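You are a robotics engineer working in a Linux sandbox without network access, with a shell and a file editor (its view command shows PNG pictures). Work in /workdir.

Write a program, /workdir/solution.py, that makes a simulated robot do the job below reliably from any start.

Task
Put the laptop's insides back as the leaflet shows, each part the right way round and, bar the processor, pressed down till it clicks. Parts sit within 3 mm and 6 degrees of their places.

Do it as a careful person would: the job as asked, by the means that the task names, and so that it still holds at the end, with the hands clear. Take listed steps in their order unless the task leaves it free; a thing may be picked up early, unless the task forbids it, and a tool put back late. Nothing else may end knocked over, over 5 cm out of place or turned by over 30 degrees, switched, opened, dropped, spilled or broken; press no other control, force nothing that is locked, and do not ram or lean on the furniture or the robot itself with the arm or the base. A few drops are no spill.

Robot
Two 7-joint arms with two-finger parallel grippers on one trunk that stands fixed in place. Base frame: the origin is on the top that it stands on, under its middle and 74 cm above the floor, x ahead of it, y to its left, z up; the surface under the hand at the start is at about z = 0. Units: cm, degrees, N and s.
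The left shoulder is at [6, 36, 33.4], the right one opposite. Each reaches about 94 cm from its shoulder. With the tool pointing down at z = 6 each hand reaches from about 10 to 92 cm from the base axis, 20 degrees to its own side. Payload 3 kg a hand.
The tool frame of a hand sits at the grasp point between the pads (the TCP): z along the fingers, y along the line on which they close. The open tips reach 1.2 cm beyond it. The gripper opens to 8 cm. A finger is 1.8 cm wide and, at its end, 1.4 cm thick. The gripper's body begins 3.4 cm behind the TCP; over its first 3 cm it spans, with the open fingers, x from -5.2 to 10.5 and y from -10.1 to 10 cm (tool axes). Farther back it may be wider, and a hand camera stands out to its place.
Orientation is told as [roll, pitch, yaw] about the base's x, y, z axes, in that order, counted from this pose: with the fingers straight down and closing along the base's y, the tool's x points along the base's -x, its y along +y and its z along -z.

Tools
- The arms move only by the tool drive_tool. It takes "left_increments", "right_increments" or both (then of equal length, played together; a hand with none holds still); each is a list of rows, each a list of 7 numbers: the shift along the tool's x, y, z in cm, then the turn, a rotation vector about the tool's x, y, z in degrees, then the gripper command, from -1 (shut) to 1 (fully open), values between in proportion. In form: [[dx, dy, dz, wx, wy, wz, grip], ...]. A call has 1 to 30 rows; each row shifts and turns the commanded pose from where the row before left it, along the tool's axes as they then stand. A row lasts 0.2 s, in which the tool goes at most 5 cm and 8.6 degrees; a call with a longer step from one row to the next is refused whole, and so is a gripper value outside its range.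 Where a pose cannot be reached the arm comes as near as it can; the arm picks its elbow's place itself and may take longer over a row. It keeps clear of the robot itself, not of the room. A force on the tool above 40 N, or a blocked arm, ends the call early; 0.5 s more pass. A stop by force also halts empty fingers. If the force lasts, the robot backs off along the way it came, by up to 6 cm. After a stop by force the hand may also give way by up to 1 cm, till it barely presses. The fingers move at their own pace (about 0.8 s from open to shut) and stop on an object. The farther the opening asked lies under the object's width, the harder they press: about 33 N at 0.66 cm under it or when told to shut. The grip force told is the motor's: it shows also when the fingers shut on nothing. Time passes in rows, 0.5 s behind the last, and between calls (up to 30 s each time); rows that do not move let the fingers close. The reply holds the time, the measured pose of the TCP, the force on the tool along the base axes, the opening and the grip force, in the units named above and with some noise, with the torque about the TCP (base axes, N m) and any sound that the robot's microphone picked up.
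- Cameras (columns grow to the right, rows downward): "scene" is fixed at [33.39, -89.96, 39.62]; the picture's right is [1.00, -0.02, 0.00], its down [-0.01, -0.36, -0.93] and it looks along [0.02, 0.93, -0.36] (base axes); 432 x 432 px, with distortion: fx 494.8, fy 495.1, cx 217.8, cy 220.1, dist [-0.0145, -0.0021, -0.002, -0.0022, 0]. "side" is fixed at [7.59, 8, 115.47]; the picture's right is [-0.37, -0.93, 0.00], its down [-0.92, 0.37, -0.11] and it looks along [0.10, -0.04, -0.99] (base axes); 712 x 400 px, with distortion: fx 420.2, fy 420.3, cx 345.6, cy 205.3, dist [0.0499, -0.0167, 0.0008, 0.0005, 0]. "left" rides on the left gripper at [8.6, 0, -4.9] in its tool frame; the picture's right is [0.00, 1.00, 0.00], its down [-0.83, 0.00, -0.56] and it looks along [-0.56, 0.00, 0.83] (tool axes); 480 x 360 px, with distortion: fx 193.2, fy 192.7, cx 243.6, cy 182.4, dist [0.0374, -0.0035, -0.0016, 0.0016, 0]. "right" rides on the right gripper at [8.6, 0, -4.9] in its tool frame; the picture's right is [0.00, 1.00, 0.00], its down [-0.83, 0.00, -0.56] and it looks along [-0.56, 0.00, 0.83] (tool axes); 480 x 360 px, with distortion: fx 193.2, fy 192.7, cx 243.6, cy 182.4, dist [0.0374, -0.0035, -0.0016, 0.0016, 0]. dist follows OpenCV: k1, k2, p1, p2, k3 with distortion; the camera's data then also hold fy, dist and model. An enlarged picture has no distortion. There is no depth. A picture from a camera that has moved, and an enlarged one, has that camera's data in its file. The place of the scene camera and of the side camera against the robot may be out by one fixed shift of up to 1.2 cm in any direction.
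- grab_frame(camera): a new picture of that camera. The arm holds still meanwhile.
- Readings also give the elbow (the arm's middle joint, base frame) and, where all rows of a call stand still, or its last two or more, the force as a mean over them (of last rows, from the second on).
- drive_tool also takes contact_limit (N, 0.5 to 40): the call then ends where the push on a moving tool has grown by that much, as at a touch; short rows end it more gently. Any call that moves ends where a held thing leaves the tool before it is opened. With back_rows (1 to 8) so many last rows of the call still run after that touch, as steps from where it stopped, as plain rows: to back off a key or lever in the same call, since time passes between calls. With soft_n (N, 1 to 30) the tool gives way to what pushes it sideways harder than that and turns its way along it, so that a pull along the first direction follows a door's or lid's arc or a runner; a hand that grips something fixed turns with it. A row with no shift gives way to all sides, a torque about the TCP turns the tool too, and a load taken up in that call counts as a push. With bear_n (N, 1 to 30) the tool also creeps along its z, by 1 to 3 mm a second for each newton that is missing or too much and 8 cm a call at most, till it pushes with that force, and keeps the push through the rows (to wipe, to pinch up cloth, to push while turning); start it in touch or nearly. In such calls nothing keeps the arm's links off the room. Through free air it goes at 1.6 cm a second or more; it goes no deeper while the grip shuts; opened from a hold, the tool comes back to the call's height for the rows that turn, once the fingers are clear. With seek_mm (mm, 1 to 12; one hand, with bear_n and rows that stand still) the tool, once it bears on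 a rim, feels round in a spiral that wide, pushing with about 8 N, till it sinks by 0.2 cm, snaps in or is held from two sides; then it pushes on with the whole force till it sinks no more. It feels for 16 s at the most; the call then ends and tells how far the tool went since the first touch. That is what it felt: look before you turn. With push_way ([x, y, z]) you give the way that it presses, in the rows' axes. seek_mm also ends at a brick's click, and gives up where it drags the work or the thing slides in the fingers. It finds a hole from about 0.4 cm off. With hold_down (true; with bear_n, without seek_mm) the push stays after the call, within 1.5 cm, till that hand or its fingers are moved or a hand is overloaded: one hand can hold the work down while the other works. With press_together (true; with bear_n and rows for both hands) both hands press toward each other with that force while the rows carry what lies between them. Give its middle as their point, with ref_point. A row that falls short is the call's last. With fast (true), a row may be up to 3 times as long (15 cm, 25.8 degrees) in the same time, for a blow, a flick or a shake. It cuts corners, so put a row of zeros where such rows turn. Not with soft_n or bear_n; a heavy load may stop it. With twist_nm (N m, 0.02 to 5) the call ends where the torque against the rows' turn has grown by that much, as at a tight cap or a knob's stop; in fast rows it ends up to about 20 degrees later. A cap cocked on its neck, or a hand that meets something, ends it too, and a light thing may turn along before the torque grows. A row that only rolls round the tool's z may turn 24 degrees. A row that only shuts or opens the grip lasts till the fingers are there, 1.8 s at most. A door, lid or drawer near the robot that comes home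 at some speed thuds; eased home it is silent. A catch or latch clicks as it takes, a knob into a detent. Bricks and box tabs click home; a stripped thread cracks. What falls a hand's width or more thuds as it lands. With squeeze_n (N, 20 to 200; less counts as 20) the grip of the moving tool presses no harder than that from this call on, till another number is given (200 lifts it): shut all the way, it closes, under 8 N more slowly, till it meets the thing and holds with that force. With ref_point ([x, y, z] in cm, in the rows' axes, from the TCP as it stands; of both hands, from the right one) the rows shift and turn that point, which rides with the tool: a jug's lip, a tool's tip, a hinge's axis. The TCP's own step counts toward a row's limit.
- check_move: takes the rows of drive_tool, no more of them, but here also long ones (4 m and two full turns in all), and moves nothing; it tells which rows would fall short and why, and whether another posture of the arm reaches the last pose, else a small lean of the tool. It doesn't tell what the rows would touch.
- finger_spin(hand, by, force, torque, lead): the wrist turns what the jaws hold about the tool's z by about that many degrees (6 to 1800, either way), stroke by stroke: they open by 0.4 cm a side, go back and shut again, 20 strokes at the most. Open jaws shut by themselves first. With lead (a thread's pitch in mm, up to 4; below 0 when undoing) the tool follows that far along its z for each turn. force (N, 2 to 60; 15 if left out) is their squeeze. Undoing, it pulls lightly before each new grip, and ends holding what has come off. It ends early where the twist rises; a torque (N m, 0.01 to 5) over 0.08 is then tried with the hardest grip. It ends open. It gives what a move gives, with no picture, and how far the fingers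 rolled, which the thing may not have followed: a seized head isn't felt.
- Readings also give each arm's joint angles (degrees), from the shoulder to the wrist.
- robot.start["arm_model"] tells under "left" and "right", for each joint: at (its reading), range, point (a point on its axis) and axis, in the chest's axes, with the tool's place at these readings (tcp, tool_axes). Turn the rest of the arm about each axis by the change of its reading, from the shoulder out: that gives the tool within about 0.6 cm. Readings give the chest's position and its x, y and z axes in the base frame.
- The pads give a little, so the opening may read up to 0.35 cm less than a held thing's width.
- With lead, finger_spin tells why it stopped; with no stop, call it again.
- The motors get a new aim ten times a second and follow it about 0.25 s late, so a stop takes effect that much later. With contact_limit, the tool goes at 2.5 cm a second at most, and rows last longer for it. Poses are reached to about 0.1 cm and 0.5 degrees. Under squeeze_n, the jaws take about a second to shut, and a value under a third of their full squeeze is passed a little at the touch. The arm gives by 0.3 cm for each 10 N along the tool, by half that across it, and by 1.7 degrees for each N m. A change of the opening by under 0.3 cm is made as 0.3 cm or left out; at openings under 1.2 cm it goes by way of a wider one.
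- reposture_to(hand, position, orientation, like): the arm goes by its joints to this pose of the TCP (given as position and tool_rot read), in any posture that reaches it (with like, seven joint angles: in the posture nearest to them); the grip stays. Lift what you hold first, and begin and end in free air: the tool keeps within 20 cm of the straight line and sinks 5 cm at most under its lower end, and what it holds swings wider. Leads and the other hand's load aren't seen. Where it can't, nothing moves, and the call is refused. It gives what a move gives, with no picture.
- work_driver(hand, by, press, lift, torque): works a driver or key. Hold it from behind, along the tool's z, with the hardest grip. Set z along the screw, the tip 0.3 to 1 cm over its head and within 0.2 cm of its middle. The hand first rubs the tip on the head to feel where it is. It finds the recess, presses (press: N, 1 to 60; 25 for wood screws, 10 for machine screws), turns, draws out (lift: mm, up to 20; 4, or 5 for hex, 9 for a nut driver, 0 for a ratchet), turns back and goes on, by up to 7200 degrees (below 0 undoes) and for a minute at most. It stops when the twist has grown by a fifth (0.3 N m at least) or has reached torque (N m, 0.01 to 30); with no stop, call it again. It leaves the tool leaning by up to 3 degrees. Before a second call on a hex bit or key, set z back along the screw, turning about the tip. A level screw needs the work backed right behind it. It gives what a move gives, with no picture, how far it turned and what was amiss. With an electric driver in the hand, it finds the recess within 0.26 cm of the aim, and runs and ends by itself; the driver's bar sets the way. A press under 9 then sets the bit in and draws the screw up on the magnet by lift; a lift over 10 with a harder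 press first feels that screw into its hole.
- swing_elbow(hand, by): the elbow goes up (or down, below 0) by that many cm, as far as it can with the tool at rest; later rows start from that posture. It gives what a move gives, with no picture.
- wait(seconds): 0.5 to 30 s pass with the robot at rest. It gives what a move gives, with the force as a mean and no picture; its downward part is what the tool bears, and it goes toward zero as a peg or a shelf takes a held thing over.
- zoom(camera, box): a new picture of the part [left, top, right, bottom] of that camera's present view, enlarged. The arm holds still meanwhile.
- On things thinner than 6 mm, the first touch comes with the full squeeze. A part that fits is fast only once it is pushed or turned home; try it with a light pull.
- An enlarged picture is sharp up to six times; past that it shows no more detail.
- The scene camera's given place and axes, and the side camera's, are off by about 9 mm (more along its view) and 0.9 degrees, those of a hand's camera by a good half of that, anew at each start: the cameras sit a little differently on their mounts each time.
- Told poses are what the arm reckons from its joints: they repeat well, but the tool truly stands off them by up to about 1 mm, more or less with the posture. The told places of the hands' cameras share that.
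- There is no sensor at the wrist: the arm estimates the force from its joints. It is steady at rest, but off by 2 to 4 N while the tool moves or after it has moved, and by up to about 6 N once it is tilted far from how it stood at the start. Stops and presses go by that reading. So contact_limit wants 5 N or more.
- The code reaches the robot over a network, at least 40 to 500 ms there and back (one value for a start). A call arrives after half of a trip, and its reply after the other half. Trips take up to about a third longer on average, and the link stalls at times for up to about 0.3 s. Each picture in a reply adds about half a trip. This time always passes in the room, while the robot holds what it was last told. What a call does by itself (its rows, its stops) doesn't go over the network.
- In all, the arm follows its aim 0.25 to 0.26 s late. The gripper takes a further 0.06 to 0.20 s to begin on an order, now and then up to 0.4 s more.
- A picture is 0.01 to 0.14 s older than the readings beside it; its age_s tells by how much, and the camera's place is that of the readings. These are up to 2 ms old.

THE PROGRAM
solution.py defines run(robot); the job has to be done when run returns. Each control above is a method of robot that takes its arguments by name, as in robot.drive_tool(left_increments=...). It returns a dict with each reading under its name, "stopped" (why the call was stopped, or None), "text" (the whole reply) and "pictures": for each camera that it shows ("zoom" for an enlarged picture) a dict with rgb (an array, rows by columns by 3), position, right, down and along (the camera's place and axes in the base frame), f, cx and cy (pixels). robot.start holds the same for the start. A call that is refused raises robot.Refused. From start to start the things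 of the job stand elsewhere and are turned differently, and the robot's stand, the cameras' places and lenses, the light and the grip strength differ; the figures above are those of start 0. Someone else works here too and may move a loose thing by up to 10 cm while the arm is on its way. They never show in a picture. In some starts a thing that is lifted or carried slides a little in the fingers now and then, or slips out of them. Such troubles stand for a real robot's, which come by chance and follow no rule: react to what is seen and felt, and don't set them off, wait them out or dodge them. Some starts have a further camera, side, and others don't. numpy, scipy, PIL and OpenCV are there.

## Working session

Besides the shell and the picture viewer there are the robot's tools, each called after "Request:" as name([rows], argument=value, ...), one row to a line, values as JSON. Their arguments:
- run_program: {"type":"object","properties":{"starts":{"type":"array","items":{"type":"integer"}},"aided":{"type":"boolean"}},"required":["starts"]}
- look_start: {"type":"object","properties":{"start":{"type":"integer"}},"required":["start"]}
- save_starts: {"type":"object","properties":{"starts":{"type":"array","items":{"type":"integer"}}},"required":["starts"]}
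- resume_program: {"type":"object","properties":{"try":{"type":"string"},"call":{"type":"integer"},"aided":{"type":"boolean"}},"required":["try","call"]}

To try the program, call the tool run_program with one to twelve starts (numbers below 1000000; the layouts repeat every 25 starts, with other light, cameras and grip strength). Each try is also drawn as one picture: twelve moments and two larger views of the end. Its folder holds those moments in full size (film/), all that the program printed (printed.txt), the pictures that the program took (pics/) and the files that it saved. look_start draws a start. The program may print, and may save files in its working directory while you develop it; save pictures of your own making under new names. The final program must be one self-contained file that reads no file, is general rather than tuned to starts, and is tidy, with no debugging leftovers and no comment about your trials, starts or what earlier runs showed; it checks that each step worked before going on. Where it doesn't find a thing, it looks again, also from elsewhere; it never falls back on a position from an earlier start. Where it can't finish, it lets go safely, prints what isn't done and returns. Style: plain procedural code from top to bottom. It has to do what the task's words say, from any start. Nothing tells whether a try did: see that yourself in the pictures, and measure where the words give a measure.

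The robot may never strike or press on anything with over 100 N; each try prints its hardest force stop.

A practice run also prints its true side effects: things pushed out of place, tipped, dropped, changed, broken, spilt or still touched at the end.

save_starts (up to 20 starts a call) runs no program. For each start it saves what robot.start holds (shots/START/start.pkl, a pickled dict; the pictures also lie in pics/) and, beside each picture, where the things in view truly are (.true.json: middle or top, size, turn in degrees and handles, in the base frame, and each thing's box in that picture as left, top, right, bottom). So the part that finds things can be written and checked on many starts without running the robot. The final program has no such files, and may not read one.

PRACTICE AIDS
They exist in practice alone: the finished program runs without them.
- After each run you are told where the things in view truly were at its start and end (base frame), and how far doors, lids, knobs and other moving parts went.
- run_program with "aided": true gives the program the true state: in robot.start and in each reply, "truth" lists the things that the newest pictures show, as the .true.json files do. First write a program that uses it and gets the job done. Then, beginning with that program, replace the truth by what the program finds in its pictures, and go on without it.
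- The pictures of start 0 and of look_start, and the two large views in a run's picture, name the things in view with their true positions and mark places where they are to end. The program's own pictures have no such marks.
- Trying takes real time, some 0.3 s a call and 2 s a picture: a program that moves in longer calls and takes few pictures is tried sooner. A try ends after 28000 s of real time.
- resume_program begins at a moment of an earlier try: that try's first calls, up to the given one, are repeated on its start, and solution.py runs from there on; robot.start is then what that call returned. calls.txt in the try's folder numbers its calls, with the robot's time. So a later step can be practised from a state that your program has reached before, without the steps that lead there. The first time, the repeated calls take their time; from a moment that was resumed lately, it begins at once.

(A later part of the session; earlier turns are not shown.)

```bash
cd /workdir && cat src/f_find.py src/j_survey.py; grep -n -i "hinge" src/*.py | head -20
```

```text
# ---------------------------------------------------------------- searching pictures for shapes

LEVEL, MARGIN = 1.0, 60


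def from_above(view, cell):
    """The part of the table that the view shows, laid flat."""
    if cell not in view.flattened:
        x, y = np.mgrid[-2:70:cell, -78:66:cell]
        points = np.stack([x, y, np.full_like(x, LEVEL)], -1)
        rows, columns = np.nonzero(in_picture(view, project(view, points)))
        points = points[rows.min():rows.max() + 1, columns.min():columns.max() + 1]
        pixel = np.linalg.norm(points.mean((0, 1)) - camera_of(view)[:3, 3]) / view.f
        coarse = points[::3, ::3]
        seen = unhidden(view, coarse.reshape(-1, 3)).reshape(coarse.shape[:2])
        seen = seen.repeat(3, 0).repeat(3, 1)[:points.shape[0], :points.shape[1]]
        view.flattened[cell] = Record(rgb=colours_at(view, project(view, points), 0.4 * cell / pixel), seen=seen, cell=cell,
                                      origin=points[0, 0].copy(), layers={})
    return view.flattened[cell]


def layer(flat, key):
    """How well, in per cent, each spot shows a colour, or an edge in one of eight directions."""
    if key not in flat.layers:
        if isinstance(key, tuple):
            response = cv2.dilate(np.float32(likeness(flat.rgb, np.float32(key))), np.ones((2, 2)))
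        else:
            level = np.log(flat.rgb + 25)
            slope = np.sum((cv2.Sobel(level, -1, 0, 1) + 1j * cv2.Sobel(level, -1, 1, 0)) ** 2, axis=-1) / 16
            slope /= np.abs(slope) + 0.1 ** 2
            response = np.maximum(np.real(slope * np.exp(-1j * key * np.pi / 4)), 0) ** 3 / (np.abs(slope) ** 2 + 1e-6)
            response = cv2.dilate(np.float32(response), np.ones((3, 3)))
            response = response - 0.5 * cv2.blur(response, (11, 11))
        flat.layers[key] = np.pad(np.int8(np.where(flat.seen, 100 * response, 25)), MARGIN, constant_values=25)
    return flat.layers[key]


def pattern_of(body, rest, cell):
    """Edge points and colour spots of the body, as it looks from above when it lies in the rest pose."""
    eye = apply(inverse(rest), [0, 0, 200.0])
    edges = outline(body, eye, cell, cell / 2)
    chosen = np.searchsorted(np.cumsum(edges.weight), np.linspace(0, edges.weight.sum(), 50)[1:-1])
    along = edges.along[chosen] @ rest[:3, :3].T
    rays = RANDOM.uniform(body.low, body.high, (800, 3)) - eye
    depth, faces = cast(body, eye, rays)
    colours = np.nan_to_num(np.where(faces[:, None] >= 0, body.colours[faces], 0))
    spots = apply(rest, eye + rays * np.minimum(depth, 2)[:, None])
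    patches = [(tuple(colour), spots[np.all(colours == colour, axis=1)]) for colour in np.unique(colours, axis=0) if colour.any()]
    patches = [(colour, found[:int(np.sqrt(len(found)) * 0.8)]) for colour, found in patches if len(found) > 12]
    points = apply(rest, edges.points[chosen])
    return Record(points=points, normals=np.arctan2(along[:, 1], along[:, 0]) + np.pi / 2, patches=patches, rest=rest,
                  radius=np.linalg.norm(points[:, :2], axis=1).max(), height=points[:, 2].mean(), cell=cell)


def likely_poses(view, pattern, period, count):
    """The best places and turns for the pattern in the view, with their scores."""
    flat = from_above(view, pattern.cell)
    rows, columns = flat.seen.shape
    sight = flat.origin + flat.cell * np.r_[np.argwhere(flat.seen | ~flat.seen.any()).mean(0), 0] - camera_of(view)[:3, 3]

    def mean_response(keys, points):
        cells = np.round((points - np.outer(points[:, 2] - pattern.height, sight / sight[2])) / flat.cell).astype(int) + MARGIN
        total = np.zeros((rows, columns), np.int16)
        for key, (i, j, _) in zip(keys, cells.tolist()):
            total += layer(flat, key)[i:i + rows, j:j + columns]
        return np.maximum(total, 0) / np.float32(100 * len(cells))

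    best, best_yaw = np.zeros((rows, columns), np.float32), np.zeros((rows, columns))
    for yaw in np.linspace(0, period, int(period / min(15, np.degrees(2.4 * flat.cell / pattern.radius))) + 1, endpoint=False):
        directions = np.round((pattern.normals + np.radians(yaw)) * 8 / np.pi).astype(int) % 8
        score = mean_response(directions.tolist(), apply(turn(z=yaw), pattern.points))
        for colour, spots in pattern.patches:
            score *= mean_response([colour] * len(spots), apply(turn(z=yaw), spots)) ** (2 / len(pattern.patches))
        best_yaw[score > best] = yaw
        best = np.maximum(best, score)
    peaks = np.argwhere(flat.seen & (best == cv2.dilate(best, np.ones((9, 9)))))
    peaks = peaks[np.argsort(-best[tuple(peaks.T)])[:count]]
    return [(float(best[i, j]), shift(*(flat.origin + [flat.cell * i, flat.cell * j, -pattern.height]))
             @ turn(z=best_yaw[i, j]) @ pattern.rest) for i, j in peaks]


def settled(kind, pose, view, heights):
    """The pose slid along the line of sight till the part rests on what is known to be below it."""
    sight = pose[:3, 3] - camera_of(view)[:3, 3]
    for _ in range(2):
        points = apply(pose, kind.points)
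        ground = height_at(heights, points)
        pose = shift(*sight / sight[2] * (np.percentile(ground * (ground < 4), 70) - points[:, 2].min())) @ pose
    return pose


def sighting_doubt(kind, pose, view):
    """Covariance of a pose that is known from one view alone."""
    sight = unit(pose[:3, 3] - camera_of(view)[:3, 3])
    lean = min(40 / kind.size, 10)
    doubt = doubt_about(pose, shift(*apply(pose, kind.middle)), np.array([0.2, 0.2, 0.1, lean, lean, 5]))
    doubt[:3, :3] += 0.35 ** 2 * np.outer(sight, sight)
    return doubt


def refutals(kind, place):
    """How often a part of this kind was taken to be at the place and was not there."""
    return sum(np.linalg.norm((place - other)[:2]) < 1.5 for other in kind.refuted)


def odds(kind, pose):
    """0 to 1: whether a part is likely to lie so."""
    place, ground = apply(pose, kind.middle), height_at(ROOM.fixed, apply(pose, kind.points))
    buried = place[2] + 0.1 < np.median(ground * (ground < 1.8)) or np.mean(ground > place[2] + 0.6) > 0.15
    return 0.85 ** (tilt_of(pose) > 45) * 0.3 ** buried * 0.9 ** refutals(kind, place)


def credit(kind, pose, views):
    return evidence(kind.body, pose, views) * odds(kind, pose)


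def sightings(kind, views, rests, known, together=False):
    """Poses in which the views may show a part of this kind, among the things that are known."""
    def novelty(pose):
        place = apply(pose, kind.middle)
        return (1 - height_at(known.taken, place)) * 0.65 ** refutals(kind, place)

    proposals = []
    for rest in rests:
        pattern = pattern_of(kind.body, rest @ shift(*-kind.middle), 0.2 if kind.size < 7 else 0.35)
        period = kind.period if tilt_of(rest) < 1 else 360
        poses = [(score, settled(kind, pose, view, known.heights), view)
                 for view in views for score, pose in likely_poses(view, pattern, period, 6)]
        poses.sort(key=lambda proposal: -proposal[0] * novelty(proposal[1]))
        proposals += poses[:(3 if together else 10 if len(rests) == 1 else 5) * len(kind.seats)]
    found = []
    for _, pose, view in proposals:
        doubt, used = sighting_doubt(kind, pose, view), views if together else [view]
        pose = fit(kind.body, pose, used, doubt, (0.7, 0.4, 0.25, 0.15) if together else (0.7, 0.4, 0.25))
        found.append(Record(pose=pose, place=apply(pose, kind.middle), doubt=doubt, score=credit(kind, pose, used) * novelty(pose)))
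    return found


def distinct(kind, found):
    """The surest of the sightings in each place, leaving out the parts of this kind that are known."""
    kept, places = [], [middle_of(part) for part in ROOM.parts if part.kind is kind and part.pose is not None]
    for sighting in sorted(found, key=lambda sighting: -sighting.score):
        if all(np.linalg.norm((sighting.place - place)[:2]) > 0.4 + kind.size / 5 for place in places):
            kept.append(sighting)
            places.append(sighting.place)
    return kept
# ---------------------------------------------------------------- looking for the case and the parts

def furnish(case, leaflet=None):
    """Enters the case, and the things that stand round it, into the map. Till it is found, the leaflet gets ample room."""
    ROOM.frame = shift(*case[:2, 3]) @ turn(z=heading_of(case @ DOWN)[0])
    stands = [ROOM.frame @ shift(x, 16.5) for x in (-4.5, 4.5)] if leaflet is None else [leaflet]
    ROOM.tall = [(shape(ROBOT_BODY), np.eye(4)), (shape(SURROUNDINGS), ROOM.frame), *[(shape([joined(*LEAFLET)]), pose) for pose in stands]]
    ROOM.fixed[:] = 0
    for body, pose in [*ROOM.tall, (shape(CASE + MATS), ROOM.frame)]:
        stamp(ROOM.fixed, body, pose)


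def find_leaflet():
    """The pose of the leaflet's stand, from pictures of its lower corners, or None."""
    body = shape(LEAFLET)
    views = [view for x in (-23, 23) for view in views_of(apply(ROOM.frame, [x, 15, LEVEL]), 32, 36)]
    for view in views:
        view.hiding = view.hiding[:1]
    poses = [fit(body, ROOM.frame @ shift(x, 18.3) @ turn(z=yaw), views, [1, 1, 0.01, 0.01, 0.01, 2], (1.5, 0.8, 0.4))
             for x in (-4, -2, 0, 2, 4) for yaw in (-3, 0, 3)]
    best = max(poses, key=lambda pose: edge_score(body, pose, views, 0.15))
    return best if edge_score(body, best, views, 0.15) > 0.3 else None


def find_case():
    case = BASES["case"]
    stamp(ROOM.fixed, shape(ROBOT_BODY), np.eye(4))
    use("right")
    for y in (-8, 8, -26):
        target = np.array([36, y, LEVEL])
        if not gets_to("right", aimed_at(target, 42, 0, 24)):
            continue
        view = picture_of("right", target, 80)
        poses = [fit(case, pose, [view], [0.5, 0.5, 0.5, 1, 1, 1], (1.5, 1.0, 0.5))
                 for _, pose in likely_poses(view, pattern_of(case, np.eye(4), 0.4), 360, 3)]
        poses = [pose @ turn(z=yaw) for pose in poses for yaw in (0, 180)]
        best = max(poses, key=lambda pose: evidence(case, pose, [view]))
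        if evidence(case, best, [view]) > 0.25:
            return best
    raise Trouble("the case was not found")


def calibrate(hand, rough):
    """Looks at the case from several sides, to learn where it is and how this hand's camera sits and sees."""
    case, maps, middle, pairs = BASES["case"], height_maps(), apply(rough, [0, 0, 1.2]), []
    for distance in (22, 26, 30):
        use(hand)
        for yaw, pitch, sidestep in ((-80, 30, 0), (-80, 0, 0), (0, 4, -9), (0, 4, 9), (0, 30, 9), (0, 30, -9), (80, 30, 0), (80, 4, 0)):
            pose = aimed_at(middle, distance, bearing(hand, middle) - SIDE[hand] * yaw, pitch) @ shift(y=sidestep)
            if within_reach(hand, pose, maps) and gets_to(hand, pose, maps):
                pairs.append([picture_of(hand, apply(rough, [x, 0, 1.2]), 26) for x in (-8, 8)])
        if len(pairs) > 4:
            ROOM.case[hand], views = calibrate_mount(hand, case, rough, pairs), sum(pairs, [])
            own, seen = face_colours(case, ROOM.case[hand], views)
            WHITE_BALANCE[hand] *= 0.92 * np.array(GREY) / np.median(seen[np.all(own == GREY, axis=1)], axis=0)
            if edge_score(case, ROOM.case[hand], views) > 0.42:
                return views
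    raise Trouble(f"the {hand} camera does not see the case clearly")


def known_things(kind):
    """Maps their heights and, from 0 to 1, how far they could pass for a part of this kind."""
    taken = np.zeros(MAP_SIZE, np.float32)
    stamp(taken, shape([solid for solid in CASE if solid[1] == STEEL] + [box(-100, -51, -40, 40, 0, 1, None)]), ROOM.frame)
    for part in ROOM.parts:
        if part.pose is not None:
            stamp(taken, shape(BOARD[1:2]) if part.name == "main board" else part.kind.body, raised(part.pose, 1))
    taken = np.maximum(0.5 * (taken > 0), 0.25 * kind.plain * (ROOM.fixed > 0.9))
    return Record(heights=height_maps().plain, taken=cv2.dilate(np.float32(taken), np.ones((5, 5))))


def recognise(parts, views, together=False):
    """Searches the views for these parts, the large ones first. Those that are not seen are left without a pose."""
    for part in parts:
        part.pose = None
    for kind in sorted(KINDS, key=lambda kind: (kind.plain, -kind.size)):
        wanted = [part for part in parts if part.kind is kind]
        if not wanted or not views:
            continue
        known, found = known_things(kind), []
        for rests, enough in ((UPRIGHT, 0.5 + 0.1 * kind.plain), (kind.rests, 0.35), (UPSIDE_DOWN, 0)):
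            found = distinct(kind, found + sightings(kind, views, rests, known, together))
            if sum(sighting.score > enough for sighting in found) >= len(wanted):
                break
        found = [sighting for sighting in found if sighting.score > 0.16]
        for part, sighting in zip(wanted, found):
            part.pose, part.doubt = sighting.pose, sighting.doubt
        if len(views) > 2:
            kind.leads = found[len(wanted):len(wanted) + 4]


def survey(round_number):
    """Looks all over the table for the loose parts, in each round from other places."""
    views, sway = [], (0, 8, -8)[round_number % 3]
    for row, across in enumerate((-44, -27, -9, 9, 27, 44)[::SIDE[ROBOT.busy]]):
        for x in (12, 33, 55)[::1 if row % 2 else -1]:
            spots = np.array([(x + dx, ROOM.frame[1, 3] - across + sway + dy, LEVEL) for dx in range(-10, 11, 2) for dy in range(-10, 11, 2)])
            spots = spots[height_at(cv2.dilate(ROOM.fixed, np.ones((61, 61))), spots) < 2.5]
            if len(spots):
                target = min(spots, key=lambda spot: np.hypot(spot[0] - x, spot[1] - ROOM.frame[1, 3] + across - sway))
                views += views_of(target, 35, 45, turned=5 * sway)
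    recognise([part for part in ROOM.parts if not part.seated], views)


def levelled(kind, pose, views):
    """The pose set level on the ground below it, if that suits the views as well."""
    axis = np.abs(pose[2, :3]).argmax()
    up = pose[:3, axis] * np.sign(pose[2, axis])
    level = about_middle(kind, pose, turn(*np.degrees(np.cross(up, UP))))
    ground = np.percentile(height_at(ROOM.fixed, apply(level, kind.points)), 70)
    rise = ground - apply(level, kind.body.corners)[:, 2].min()
    if up[2] < 0.99 or ground > 1 or abs(rise) > 0.25:
        return pose
    level = fit(kind.body, raised(level, rise), views, [0.2, 0.2, 0.005, 0.02, 0.02, 3], (0.15, 0.1))
    return level if evidence(kind.body, level, views) > 0.87 * evidence(kind.body, pose, views) else pose


def ranked_fits(kind, starts, views):
    """The poses that suit the views near each of these rough ones, the best first.

    Every spot that looks wrong counts against a pose, and every mark that shows where it should counts for it.
    """
    found = []
    for start in starts:
        doubt = doubt_about(start, shift(*apply(start, kind.middle)), np.array([0.25, 0.25, 0.25, 8, 8, 5]))
        pose = fit(kind.body, start, views, doubt, (0.6, 0.4, 0.25, 0.15, 0.1))
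        own, seen = face_colours(kind.body, pose, views)
        alike = likeness(seen, own) / (len(own) + 1)
        marks = min(alike[np.any(own != kind.body.colours[0], axis=1)].sum(), 0.04)
        merit = edge_score(kind.body, pose, views, 0.05) * alike.sum() ** 6 * (1 + 5 * marks) * odds(kind, pose)
        found.append(Record(pose=pose, merit=merit))
    return sorted(found, key=lambda fitted: -fitted.merit)


def twin_poses(kind, pose, views):
    """The poses in which the part has much the same outline as in this one; those that suit the views best come first."""
    found = []
    for _ in range(2):
        twins = ranked_fits(kind, [pose @ twin for twin in kind.twins], views)[:4]
        leans = [about_middle(kind, twin.pose, turn(x, y)) for twin in twins for x, y in ((12, 0), (-12, 0), (0, 12), (0, -12))]
        found = sorted(found + twins + ranked_fits(kind, leans, views), key=lambda fitted: -fitted.merit)
        pose = found[0].pose
    return [fitted.pose for fitted in found]


def examine(part):
    """Measures the part's pose from two close pictures, or from four if it lies oddly. Tells whether it is there."""
    kind, place, turned = part.kind, middle_of(part), 60 * (len(part.kind.refuted) % 3)
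    views = views_of(place, 13 + kind.size / 2, 1.3 * kind.size + 5, (-0.3, 0.3), turned=turned)
    if not views:
        part.pose = None
        return False
    best = fit(kind.body, part.pose, views, part.doubt, (0.6, 0.4, 0.25, 0.15, 0.1))
    if credit(kind, best, views) < 0.5:
        recognise([part], views, together=True)
        if part.pose is not None:
            best = max(best, fit(kind.body, part.pose, views, part.doubt, (0.15, 0.1)), key=lambda pose: credit(kind, pose, views))
    rivals = []
    if credit(kind, best, views) > 0.22 and (credit(kind, best, views) < 0.45 or tilt_of(best) > 45):
        views += views_of(apply(best, kind.middle), 13 + kind.size / 2, 1.3 * kind.size + 5, (-0.4, 0.4), turned=turned - 90)
        best, *rivals = twin_poses(kind, best, views)
    part.pose = levelled(kind, best, views)
    part.doubt = doubt_about(part.pose, shift(*middle_of(part)), np.array([0.15, 0.15, 0.15, 3, 3, 3]))
    if any(credit(kind, pose, views) > (0.41 if kind.plain else 0.3) for pose in [part.pose, *rivals[:15]]):
        return True
    kind.refuted.append(place)
    part.pose = None
    return False


def is_found(part):
    """Examines the part's supposed place, and then other places where one of its kind may have shown."""
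    while part.pose is None or not examine(part):
        if not part.kind.leads:
            return False
        lead = part.kind.leads.pop(0)
        part.pose, part.doubt = lead.pose, lead.doubt
    return True


def locate(part):
    """Finds the part: where it was last seen, else near there, else anywhere on the table."""
    if part.pose is not None:
        place = middle_of(part)
        if examine(part):
            return
        recognise([part], views_of(place, 30, 38))
    for round_number in range(1, 6):
        if is_found(part):
            return
        if round_number < 5:
            survey(round_number)
    raise Trouble(f"the {part.name} was not found")
src/b_models.py:34:HINGE = [slab(0, 0, 3.2, 1.4, 0, 0.45, CHROME), rod((-1.2, 0, 0.8), (1.2, 0, 0.8), 0.45, CHROME)]
src/g_parts.py:26:         kind_of_part("lid hinge", HINGE, 180, [1, 0], LEANING[::2] + [turn(x=105)], "case", (-12.6, 9.38, 1.28), (13.15, 9.38, 1.28)),
src/x_only.py:3:    if p.name=='lid hinge': f(p)
```

```bash
cd /workdir && cat src/g_parts.py; cat v/ex.py; cat v/jk.py; sed -n 1,22p runs/041_start522/log.txt
```

```text
# ---------------------------------------------------------------- the parts, in the order of the leaflet

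UPRIGHT, UPSIDE_DOWN = [np.eye(4)], [turn(x=180)]
LEANING = [turn(x, y) for x, y in ((26, 0), (-26, 0), (0, 26), (0, -26))]
ON_SIDE = [turn(x, y) for x, y in ((90, 0), (-90, 0), (0, 90), (0, -90))]


def kind_of_part(name, solids, period, handles, rests, base, *seats):
    """Period is the turn after which it looks the same; handles are the solids to grip it by; rests are odd ways to lie."""
    body = shape(solids)
    extent, middle = body.high - body.low, (body.low + body.high) / 2
    turns = [turn(*vector) for vector in Rotation.create_group("O").as_rotvec(degrees=True)]
    twins = [shift(*middle) @ pose @ shift(*-middle) for pose in turns if np.all(np.abs(np.abs(apply(pose, extent)) - extent) < 0.45)]
    return Record(name=name, body=body, period=period, handles=handles, rests=rests, base=base, twins=twins,
                  seats=[shift(*seat) for seat in seats], points=skin(solids, 1.0), size=float(extent.max()), middle=middle,
                  plain=solids[0][1] == CHROME, refuted=[], leads=[])


KINDS = [kind_of_part("main board", BOARD, 360, [1], [], "case", (1.47, 4.75, 1.5)),
         kind_of_part("processor", PROCESSOR, 360, [0], LEANING, "board", (-4.84, 1.63, 0.52)),
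         kind_of_part("cooling fan", FAN, 360, [0], LEANING, "case", (-12.2, 2.0, 1.28)),
         kind_of_part("heat sink", SINK, 360, [1, 5], LEANING[:2] + ON_SIDE[:2], "board", (-4.84, 1.63, 0.91)),
         kind_of_part("coin cell", COIN, 30, [0], LEANING[:1], "board", (-1.26, -3.57, 0.52)),
         kind_of_part("radio card", RADIO, 360, [0], LEANING, "board", (-6.03, -3.48, 0.52)),
         kind_of_part("memory stick", MEMORY, 360, [0], LEANING[:2], "board", (4.57, 2.93, 0.52), (4.57, -2.67, 0.52)),
         kind_of_part("lid hinge", HINGE, 180, [1, 0], LEANING[::2] + [turn(x=105)], "case", (-12.6, 9.38, 1.28), (13.15, 9.38, 1.28)),
         kind_of_part("port board", PORTS, 360, [0, 1, 2], LEANING, "case", (13.95, 0.8, 1.28)),
         kind_of_part("power jack", JACK, 360, [0], LEANING + ON_SIDE, "case", (14.55, 5.58, 1.28)),
         kind_of_part("speaker", SPEAKER, 180, [0], LEANING[::2] + ON_SIDE[2:3], "case", (-14.29, -6.78, 1.28), (14.26, -6.78, 1.28)),
         kind_of_part("flat battery", BATTERY, 360, [0], [], "case", (4.48, -6.29, 1.28)),
         kind_of_part("hard drive", DRIVE, 360, [0], LEANING[:2], "case", (-8.12, -6.29, 1.28))]
BASES = {"case": shape(CASE), "board": KINDS[0].body}


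def new_part(kind, seat):
    return Record(kind=kind, name=kind.name, seat=seat, pose=None, doubt=None, in_hand=None, seated=False, clicked=False, presses=0, tried=[])


def middle_of(part):
    return apply(part.pose, part.kind.middle)


def about_middle(kind, pose, rotation):
    middle = shift(*apply(pose, kind.middle))
    return middle @ rotation @ inverse(middle) @ pose


def base_pose(hand, part):
    """The pose of the case or the board that takes the part, as this hand knows it."""
    return ROOM.case[hand] if part.kind.base == "case" else ROOM.case[hand] @ KINDS[0].seats[0]


def seat_poses(hand, part):
    return [base_pose(hand, part) @ part.seat @ turn(z=yaw) for yaw in range(0, 360, part.kind.period)]


def nearest_seat(hand, part):
    return min(seat_poses(hand, part), key=lambda seat: gap(seat, part.pose)[1])


def doubt_about(pose, frame, sizes):
    """Covariance of a pose that may have shifted along and turned about the frame's axes by those sizes."""
    axes = frame[:3, :3]
    lever = np.radians(np.cross(axes.T, pose[:3, 3] - frame[:3, 3])).T
    slopes = np.block([[axes, lever], [np.zeros((3, 3)), axes]]) * sizes
    return slopes @ slopes.T


def lies_over(other, body, pose):
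    """Whether some of the other part is right above the body."""
    points = apply(inverse(pose) @ raised(other.pose, -0.15), other.kind.points)
    return bool(np.isfinite(cast(body, points, -pose[2, :3])[0]).any())
# python3 v/ex.py RUN tag name from_call [count]  -> /tmp/a.png
exec(open('/workdir/v/dev.py').read())
def stream(run):
    fh=open('/workdir/runs/%s/kept.pkl'%run,'rb')
    while True:
        try: yield pickle.load(fh)
        except Exception: return
def setup(run):
    leaf=None
    for tag,name,n,pose,views in stream(run):
        if tag=='case': ROOM.case[name]=pose
        if tag=='leaflet': leaf=pose; break
    furnish(nudged(ROOM.case["left"], difference(ROOM.case["right"], ROOM.case["left"]) / 2),leaf); ROOM.parts=[new_part(k,s) for k in KINDS for s in k.seats]; ROBOT.busy='right'
if __name__=='__main__':
    run,tag0,name0,n0=sys.argv[1:5]; cnt=int(sys.argv[5]) if len(sys.argv)>5 else 3; ims=[]; k=0
    for tag,name,n,pose,views in stream(run):
        if tag==tag0 and name0 in name and n>=int(n0) and k<cnt:
            k+=1
            for d in views:
                v=use_view(d); body=shape(LEAFLET) if tag=='leaflet' else kind(name).body
                im=overlay(body,pose,v,1.0) if pose is not None else np.ascontiguousarray(v.rgb[::-1,::-1,::-1])
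                cv2.putText(im,'%d'%n,(5,20),0,0.7,(0,0,255),2); ims.append(im)
    tile(ims,3 if len(ims)!=4 else 2,'/tmp/a.png')
exec(open('/workdir/v/ex.py').read().split('\nif __na'+'me__')[0])
import os
def cams(run):
    for tag,name,n,pose,views in stream(run):
        if tag=='case': use_view(views[0])
        if tag=='leaflet': break
def pic(run,n,hand,w=8):
    Z=[int(l.split()[0]) for l in open('/workdir/runs/%s/calls.txt'%run) if 'zoom' in l]; n=sorted(int(os.path.basename(f).split('_')[0]) for f in glob.glob('/workdir/runs/%s/pics/*_zoom.json'%run))[Z.index(n)]
    d=json.load(open('/workdir/runs/%s/pics/%03d_zoom.json'%(run,n))); d['rgb']=cv2.imread('/workdir/runs/%s/pics/%03d_zoom.png'%(run,n))[:,:,::-1]
    v=view_of(d,hand); v.hiding=[(hand_shape(w),v.told@inverse(CAMERA)),*ROOM.tall]; return v
def pp(p): return None if p is None else '%s yaw %.0f tilt %.0f'%(p[:3,3],heading_of(p@DOWN)[0],tilt_of(p))
def detail(K,p,views):
    own,seen=face_colours(K.body,p,views); al=likeness(seen,own)
    return 'mid %s x%s z%s edge %.2f col %.2f cred %.2f '%(apply(p,K.middle),p[:3,0].round(1),p[:3,2].round(1),edge_score(K.body,p,views,0.05),colour_score(K.body,p,views),credit(K,p,views))+' '.join('%d:%.2f(%d)'%(c[0],al[np.all(own==c,1)].mean(),np.all(own==c,1).sum()) for c in np.unique(own,axis=0))
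if __name__=='__main__':
    run='035_start310'; setup(run); cams(run); K=kind('power jack'); ims=[]
    for ns,place in (((735,738,744,747),(29.2,21.95,0.7)),((768,771),(46.8,43.8,0.8)),((783,786),(46.8,43.8,0.8)),((717,720,723,726),(31.3,22.3,0.9))):
        views=[pic(run,n,'left') for n in ns]
        starts=[shift(*place)@turn(z=dy)@turn(*v)@shift(*-K.middle) for v in Rotation.create_group("O").as_rotvec(degrees=True) for dy in (-8,8)]
        R=ranked_fits(K,starts,views); print(ns)
        for p in R[:6]: print('  ',detail(K,p,views))
        ims+=[overlay(K.body,R[0],v,1.0) for v in views]
    tile(ims,4,'/tmp/a.png')
calib [37 27s] right [ 36.43 -15.96   0.  ] yaw -90 tilt 0 [1.1  1.13 1.16]
calib [71 67s] left [ 36.4  -16.06  -0.  ] yaw -90 tilt 0 [1.05 1.09 1.12]
leaflet [79 89s] [-2.24 18.14] yaw 89 0.8074507053968627
   recognise [135 142s] 18 views cpu 33 
      main board [51.54 20.08  1.42] yaw -128 tilt 3 
      processor [ 19.55 -11.58   0.11] yaw 2 tilt 2 
      cooling fan [ 9.76 -8.86  0.51] yaw 63 tilt 1 
      heat sink [13.08 18.87  0.93] yaw 140 tilt 1 
      coin cell [ 27.56 -56.45   0.33] yaw 10 tilt 1 
      radio card [ 31.43 -45.     1.02] yaw -92 tilt 3 
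      memory stick [ 24.58 -39.92   0.95] yaw -90 tilt 1 
      memory stick [ 24.66 -50.19   1.01] yaw -90 tilt 1 
      lid hinge [ 55.73 -41.05   0.6 ] yaw 115 tilt 4 
      lid hinge [46.54  2.07  0.64] yaw 0 tilt 0 
      port board [ 31.79 -51.35   1.18] yaw -85 tilt 1 
      power jack [51.96 -7.21  0.77] yaw 154 tilt 87 
      speaker [ 40.45 -44.17   0.78] yaw 90 tilt 2 
      speaker [ 39.3  -37.46   1.4 ] yaw 89 tilt 2 
      flat battery [ 52.85 -54.27   0.53] yaw -149 tilt 1 
      hard drive [29.35 19.07  1.14] yaw 30 tilt 5
  examine [141 178s] processor left True [ 19.52 -11.69   0.19] yaw 2 tilt 0 ev 0.73 
MAIN BOARD [141 178s]
```

```bash
cd /workdir && export OMP_NUM_THREADS=1 OPENBLAS_NUM_THREADS=1; python3 v/ex.py 041_start522 examine hinge 591 2; cp /tmp/a.png /tmp/a1.png; python3 v/ex.py 041_start520 examine hinge 2250 6; cp /tmp/a.png /tmp/a2.png; for r in runs/*start{22,122,322,16,116,216,416}; do echo $r; grep -c stroke $r/log.txt; done 2>/dev/null; grep -h -A14 "^LID HINGE" runs/*start322/log.txt | cut -c1-170 | head -50
```

```text
runs/024_start22
0
runs/031_start22
0
runs/032_start122
0
runs/035_start322
0
runs/011_start16
runs/031_start16
0
runs/032_start116
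90
runs/033_start216
34
runs/038_start416
42
LID HINGE [509 759s]
  examine [515 764s] lid hinge right True [ 55.69 -41.16   0.62] yaw 119 tilt 0 ev 0.68 
  plan [515 764s] lid hinge right SEAT w 2.40 [0.   0.   1.25] pitch 0 depth 0.63 drop 0.00 spread 0.9 cost 0.0
   hold [524 779s] w 2.27 [0.01 0.01 0.01] [-0.12  0.11  0.1 ] 0.69
     STOPPED [526 782s] drive_tool stopped in row 9 (right hand): the held thing left the tool; the commanded pose is now the measured one
   TROUBLE [526 782s] the right hand did not get to [46. -3.  6.]: stopped in row 9 (right hand): the held thing left the tool; the commanded pose is now the measured one
   release [526 782s] [   9.41   10.73    2.31   -0.11    0.09 -173.84] [-0.4, -1.2, -0.1]
   recognise [534 789s] 2 views cpu 2 [ 49.08 -14.72   1.3 ] yaw -28 tilt 179
  examine [540 795s] lid hinge right False False False 
   recognise [543 801s] 1 views cpu 0 
      lid hinge [ 49.42 -18.03   0.61] yaw 100 tilt 1
  examine [549 808s] lid hinge right True [ 49.43 -17.99   0.62] yaw 101 tilt 0 ev 0.70 
  plan [549 808s] lid hinge right SEAT w 2.40 [0.   0.   1.25] pitch 12 depth 0.45 drop 0.00 spread 0.9 cost 1.1
   hold [558 823s] w 2.27 [-0.02  0.02 -0.01] [ 0.   -0.42 -0.04] 0.70
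   hold [561 829s] w 2.27 [-0.05  0.02 -0.05] [ 0.02 -0.4  -0.06] 0.85
--
LID HINGE [580 853s]
   recognise [586 857s] 2 views cpu 1 [ 42.6  -34.04   0.02] yaw 0 tilt 5
  examine [592 866s] lid hinge right False False False 
   recognise [595 870s] 1 views cpu 1 
      lid hinge [ 39.39 -42.57   1.36] yaw 0 tilt 0
   recognise [601 877s] 2 views cpu 2 [ 39.28 -42.82   0.42] yaw -0 tilt 3
  examine [607 884s] lid hinge right False False False 
   recognise [613 892s] 2 views cpu 1 [43.61  2.13  0.03] yaw 0 tilt 13
  examine [619 900s] lid hinge right False False False 
   recognise [625 909s] 2 views cpu 1 [ 29.09 -40.58   1.02] yaw -70 tilt 107
  examine [631 916s] lid hinge right True [ 28.55 -40.79   0.77] yaw -70 tilt 107 ev 0.50 
  plan [631 916s] lid hinge right ASIDE [20.62 -2.02  0.7 ] yaw -90 tilt 90 w 3.20 [0.   0.7  0.23] pitch 45 depth 0.71 drop 0.00 spread 0.9 cost 3.5
   hold [640 931s] w 3.11 [-0.01  0.02 -0.02] [ 0.11 -0.28 -0.16] 0.74
   hold [643 936s] w 3.11 [ 0.01 -0.04  0.01] [0.07 0.32 0.1 ] 0.61
   release [647 943s] [ 0.01  0.04  0.1  -0.03 -0.22 -0.04] [-1.2, -1.2, 1.0]
```

View /tmp/a1.png

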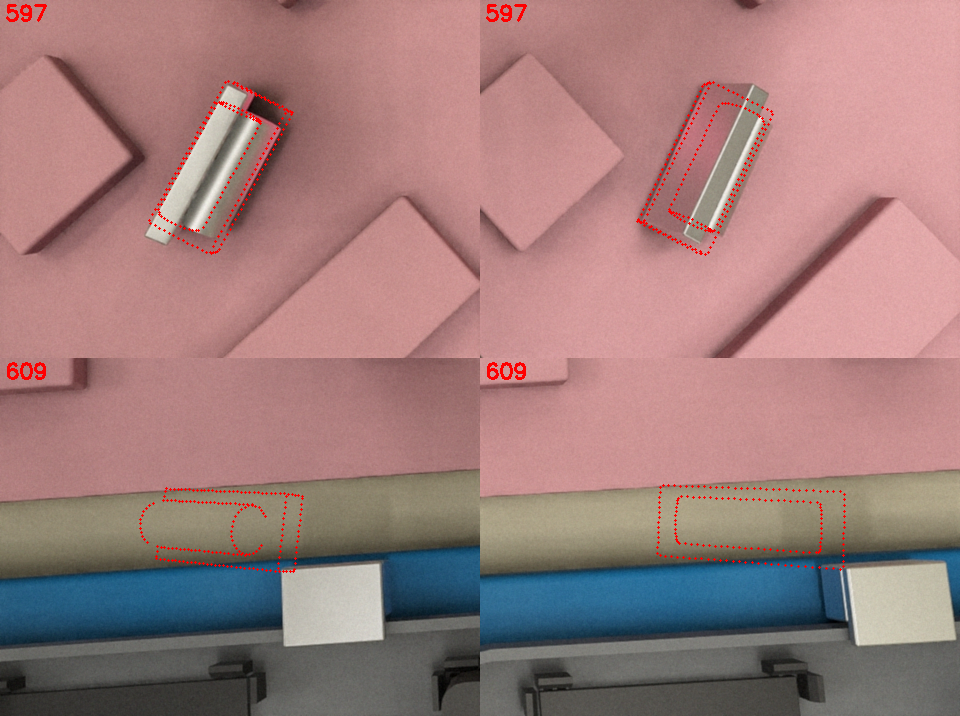

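View /tmp/a2.png

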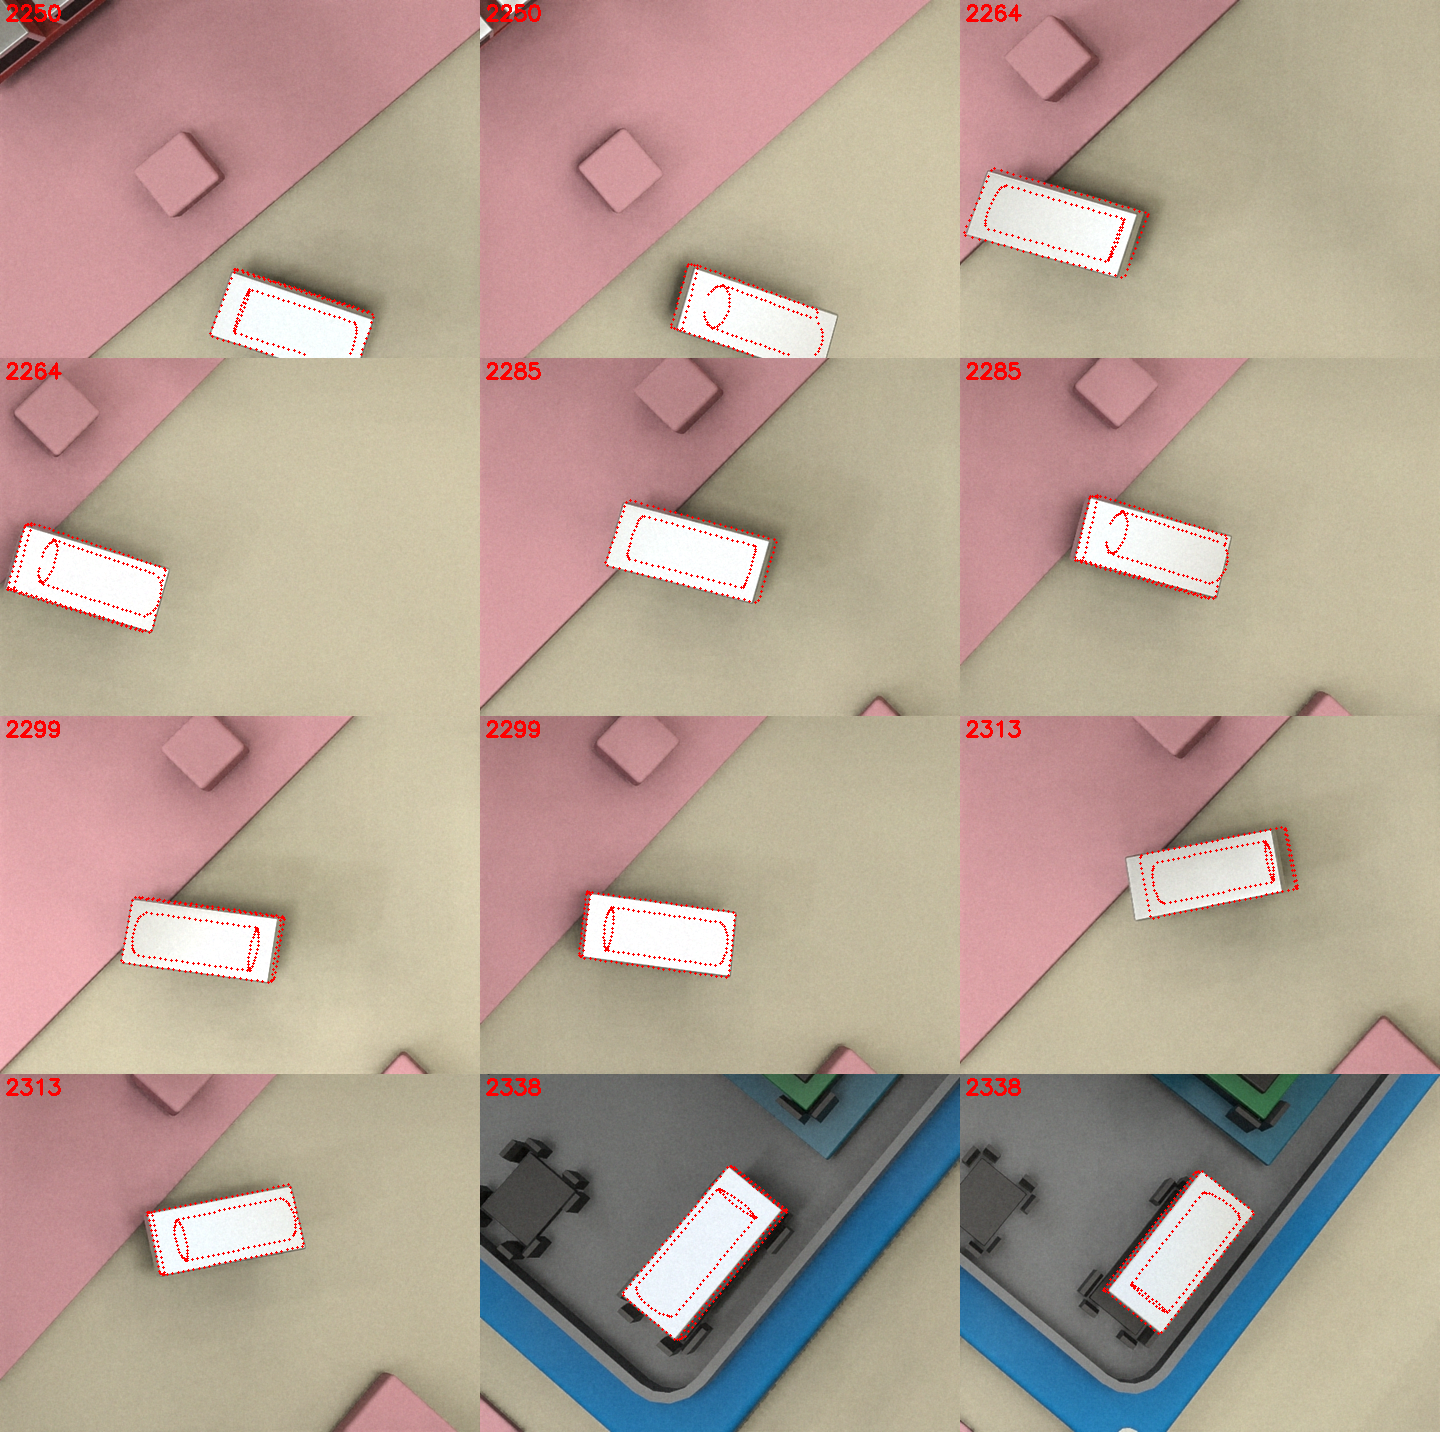

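```bash
cd /workdir && export OMP_NUM_THREADS=1 OPENBLAS_NUM_THREADS=1; grep -E "sunken|stroke |STOPPED|^[A-Z]" runs/038_start416/log.txt | cut -c1-120 | head -70; grep -n -A14 "^def evidence\|^def colour_score\|^def likeness\|^def edge_score\|^def face_colours" src/c_fit.py; grep -n "CASE_EDGE =\|TRAY_EDGE =\|CASE_EDGE, TRAY" src/*.py; grep -A16 "^def press_with" src/*.py
```

```text
  sunken [138 166s] 32 [14.59  5.02] yaw 168
  sunken [149 208s] 3 [14.74  5.22] yaw 78
  stroke [149 208s] right step [ 0.47 -1.74] tip [17.09  6.02  1.24] yaw 90 pitch 8 cost 3.2
  sunken [211 341s] 3 [14.56  4.5 ] yaw 69
  stroke [211 341s] right step [0.69 0.4 ] tip [17.1   5.2   1.24] yaw 90 pitch 8 cost 2.7
     STOPPED [240 408s] drive_tool stopped in row 4 (right hand): the force on the tool passed its limit at 40 N (the re
  sunken [250 418s] 3 [14.57  4.65] yaw 72
  stroke [250 418s] right step [0.69 0.4 ] tip [17.12  5.36  1.24] yaw 90 pitch 8 cost 3.4
  sunken [303 528s] 3 [14.66  5.06] yaw 72
  stroke [303 528s] right step [0.69 0.4 ] tip [17.1   5.66  1.24] yaw 90 pitch 8 cost 2.8
  sunken [356 637s] 3 [14.86  5.31] yaw 69
  stroke [356 637s] right step [0.77 0.21] tip [17.11  5.71  1.24] yaw 90 pitch 8 cost 2.5
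  sunken [412 755s] 3 [14.91  5.32] yaw 69
  stroke [412 755s] right step [0.77 0.21] tip [17.15  5.72  1.24] yaw -90 pitch -8 cost 2.7
  sunken [467 870s] 3 [14.85  5.28] yaw 69
  stroke [467 870s] right step [0.77 0.21] tip [17.09  5.68  1.24] yaw 90 pitch 8 cost 3.3
  sunken [526 995s] 3 [14.89  5.29] yaw 69
  stroke [526 995s] right step [0.57 0.57] tip [17.23  5.69  1.24] yaw -90 pitch -8 cost 3.8
  sunken [567 1073s] 3 [14.88  5.28] yaw 69
  stroke [567 1073s] right step [0.57 0.57] tip [17.22  5.68  1.24] yaw -90 pitch -8 cost 4.5
  sunken [608 1149s] 3 [14.86  5.31] yaw 69
  stroke [608 1149s] right step [0.57 0.57] tip [17.2   5.71  1.24] yaw 90 pitch 8 cost 4.6
     STOPPED [628 1192s] drive_tool stopped in row 9 (right hand): the force on the tool passed its limit at 40 N (the r
  sunken [638 1202s] 3 [14.89  5.29] yaw 69
  stroke [638 1202s] right step [ 0.77 -0.21] tip [17.14  5.69  1.24] yaw -90 pitch -8 cost 5.4
  sunken [690 1307s] 3 [14.85  5.13] yaw 69
  stroke [690 1307s] right step [ 0.77 -0.21] tip [17.09  5.53  1.24] yaw 90 pitch 8 cost 5.5
     STOPPED [723 1384s] drive_tool stopped in row 1 (right hand): the force on the tool passed its limit at 40 N (the r
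  sunken [733 1393s] 3 [14.99  5.05] yaw 66
  stroke [733 1393s] right step [ 0.77 -0.21] tip [17.13  5.35  1.24] yaw -90 pitch -8 cost 6.2
     STOPPED [744 1410s] drive_tool stopped in row 4 (right hand): the force on the tool passed its limit at 40 N (the r
  sunken [754 1420s] 3 [15.01  5.1 ] yaw 66
  stroke [754 1420s] left step [ 0.77 -0.21] tip [17.15  5.4   1.24] yaw -90 pitch -8 cost 6.5
  sunken [809 1536s] 3 [15.6   4.94] yaw 63
  stroke [809 1536s] right step [0.69 0.4 ] tip [17.2   5.15  1.42] yaw 90 pitch 22 cost 5.5
     STOPPED [824 1565s] drive_tool stopped in row 5 (right hand): the force on the tool passed its limit at 40 N (the r
  sunken [835 1575s] 3 [15.67  5.  ] yaw 66
  stroke [835 1575s] left step [0.69 0.4 ] tip [17.12  5.1   1.24] yaw -90 pitch -8 cost 5.9
  sunken [878 1659s] 3 [16.03  5.22] yaw 66
  stroke [878 1659s] left step [0.69 0.4 ] tip [17.17  5.22  1.24] yaw -90 pitch -8 cost 6.0
  sunken [921 1744s] 3 [16.41  5.48] yaw 69
  stroke [921 1744s] left step [0.69 0.4 ] tip [17.15  5.28  1.24] yaw -90 pitch -8 cost 6.0
  sunken [963 1826s] 3 [16.92  5.85] yaw 72
  stroke [963 1826s] left step [0.69 0.4 ] tip [17.16  5.55  1.24] yaw -90 pitch -8 cost 6.1
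  sunken [1003 1902s] 3 [17.4   6.21] yaw 75
  stroke [1003 1902s] left step [0.69 0.4 ] tip [17.24  5.41  1.24] yaw -90 pitch -8 cost 6.4
     STOPPED [1020 1939s] drive_tool stopped in row 10 (left hand): the force on the tool passed its limit at 40 N (the 
  sunken [1032 1956s] 3 [18.11  6.25] yaw 72
  stroke [1032 1956s] right step [0.4  0.69] tip [17.3   4.74  1.6 ] yaw 90 pitch 38 cost 6.6
  sunken [1056 1987s] 3 [18.39  6.92] yaw 75
MAIN BOARD [1056 1987s]
PROCESSOR [1098 2056s]
COOLING FAN [1129 2094s]
HEAT SINK [1167 2145s]
COIN CELL [1210 2213s]
     STOPPED [1222 2227s] drive_tool stopped in row 7 (right hand): the force on the tool passed its limit at 40 N (the 
RADIO CARD [1248 2264s]
MEMORY STICK [1285 2311s]
MEMORY STICK [1323 2363s]
LID HINGE [1361 2418s]
LID HINGE [1399 2461s]
PORT BOARD [1437 2514s]
POWER JACK [1475 2569s]
SPEAKER [1518 2633s]
SPEAKER [1556 2685s]
FLAT BATTERY [1593 2726s]
HARD DRIVE [1636 2794s]
All parts are in place.
39:def likeness(seen, colour):
40-    """0 to 1: whether a face of this colour can look so, allowing for shade and sheen."""
41-    light, own_light = seen.mean(-1, keepdims=True), colour.mean(-1, keepdims=True)
42-    hue, own_hue = (seen - light) / np.maximum(light + 25, 75), (colour - own_light) / (own_light + 25)
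43-    palest = np.where(np.all(colour == YELLOW, axis=-1), 0.62, 0.4)  # the table itself is a pale yellow
44-    depth = np.clip(dot(hue, own_hue) / (dot(own_hue, own_hue) + 1e-4), palest, 1.35)
45-    shiny = is_shiny(colour)
46-    hue_off = np.linalg.norm(hue - depth[..., None] * own_hue, axis=-1)
47-    hue_off = np.maximum(hue_off - np.where(shiny, 0.16, 0.05 + 0.1 * np.linalg.norm(own_hue, axis=-1)), 0) / 0.08
48-    light_off = np.abs(np.log((light + 20) / (own_light + 20))[..., 0] + 0.1)
49-    light_off = np.maximum(light_off - np.where(shiny, 0.7, 0.4), 0) / 0.2
50-    return np.nan_to_num(np.exp(-0.5 * (hue_off ** 2 + light_off ** 2)), nan=1.0)
51-
52-
53-def unhidden(view, points):
--
195:def edge_score(body, pose, views, slack=0.04):
196-    """0 to 1: how much of the body's outline the views show where the pose puts it."""
197-    match = all_matches(body, pose, views, 4 * slack)
198-    if not match or match.share.sum() < 0.3:
199-        return 0.0
200-    claim = match.strength * np.exp(-0.5 * (match.offset / np.maximum(slack, match.stride)[:, None]) ** 2)
201-    return float(np.average(claim.max(1), weights=match.weight))
202-
203-
204:def face_colours(body, pose, views):
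205-    """For spots on the faces that the views show: their own colours and those that are seen."""
206-    own, seen = [np.zeros((0, 3))], [np.zeros((0, 3))]
207-    for view in views:
208-        eye = apply(inverse(pose), camera_of(view)[:3, 3])
209-        rays = RANDOM.uniform(body.low, body.high, (600, 3)) - eye
210-        depth, faces = cast(body, eye, rays)
211-        coloured = (faces >= 0) & np.isfinite(body.colours[faces, 0])
212-        points = apply(pose, eye + rays[coloured] * depth[coloured, None])
213-        shown = unhidden(view, points)
214-        if shown.any():
215-            own.append(body.colours[faces[coloured]][shown])
216-            seen.append(colours_at(view, project(view, points[shown])[None], 0.7)[0])
217-    return np.concatenate(own), np.concatenate(seen)
218-
--
220:def colour_score(body, pose, views):
221-    """0 to 1: whether each of the body's colours shows where the pose puts it."""
222-    own, seen = face_colours(body, pose, views)
223-    alike = likeness(seen, own)
224-    groups = [alike[np.all(own == colour, axis=1)] for colour in np.unique(own, axis=0)]
225-    if len(own) < 100:
226-        return 0.0
227-    return float(np.exp(np.average([np.log(group.mean() + 0.01) for group in groups],
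228-                                   weights=[np.clip(len(group) / len(own) - 0.012, 0, 0.02) for group in groups])))
229-
230-
231:def evidence(body, pose, views):
232-    """0 to 1: how sure it is that the views show the body at the pose."""
233-    pixel = max(np.linalg.norm(camera_of(view)[:3, 3] - pose[:3, 3]) / view.f for view in views)
234-    return edge_score(body, pose, views, max(0.05, pixel)) * colour_score(body, pose, views)
235-
236-
237-def calibrate_mount(hand, body, rough, pairs):
238-    """Fits the mount of a hand camera, together with the pose of a body on the table, to pairs of views from several sides."""
239-    MOUNT[hand], views, seen = np.eye(4), sum(pairs, []), []
240-    spots = np.array([(x, y, 0) for x in (-8, 8) for y in (-6, 6)])
241-    for pair in pairs:
242-        sight = pair[0].told[:3, 2]
243-        poses = [fit(body, shift(*depth * sight) @ rough, pair, [1, 1, 1, 1, 1, 1], (3, 1.5, 0.8, 0.4)) for depth in (0, 1.5, -1.5)]
244-        seen.append(apply(inverse(pair[0].told) @ max(poses, key=lambda pose: edge_score(body, pose, pair, 0.1)), spots))
245-
src/b_models.py:68:CASE_EDGE, TRAY_EDGE = np.array([16.0, 11.0]), np.array([17.2, 11.95])
src/i_handle.py:def press_with(hand, push, stiffness=35, pause=0):
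src/i_handle.py-    """Moves the aim of the tool, which is held fast, so that it pushes more nearly with that force. Then rests for some rows."""
src/i_handle.py-    step = (push + np.array(ROBOT.now[hand + "_force"])) / stiffness
src/i_handle.py-    step *= min(1, 0.4 / (np.linalg.norm(step) + 1e-6))
src/i_handle.py-    rows = [[*map(float, share * step @ tool_pose(hand)[:3, :3]), 0, 0, 0, ROBOT.opening[hand] / 4 - 1] for share in [0.5] * 2 + [0] * pause]
src/i_handle.py-    return call("drive_tool", **{hand + "_increments": rows})["stopped"]
src/i_handle.py-
src/i_handle.py-
src/i_handle.py-def holds(hand, width):
src/i_handle.py-    opening = ROBOT.now[hand + "_grip_width"]
src/i_handle.py-    return -0.4 < opening - width < 0.5 and opening > ROBOT.opening[hand] + 0.12
src/i_handle.py-
src/i_handle.py-
src/i_handle.py-def check_hold(hand, part, grip):
src/i_handle.py-    """Measures how the part sits between the fingers, in which it may have slid down or swung."""
src/i_handle.py-    tool, body = tool_pose(hand), part.kind.body
src/i_handle.py-    guess = tool @ part.in_hand
```

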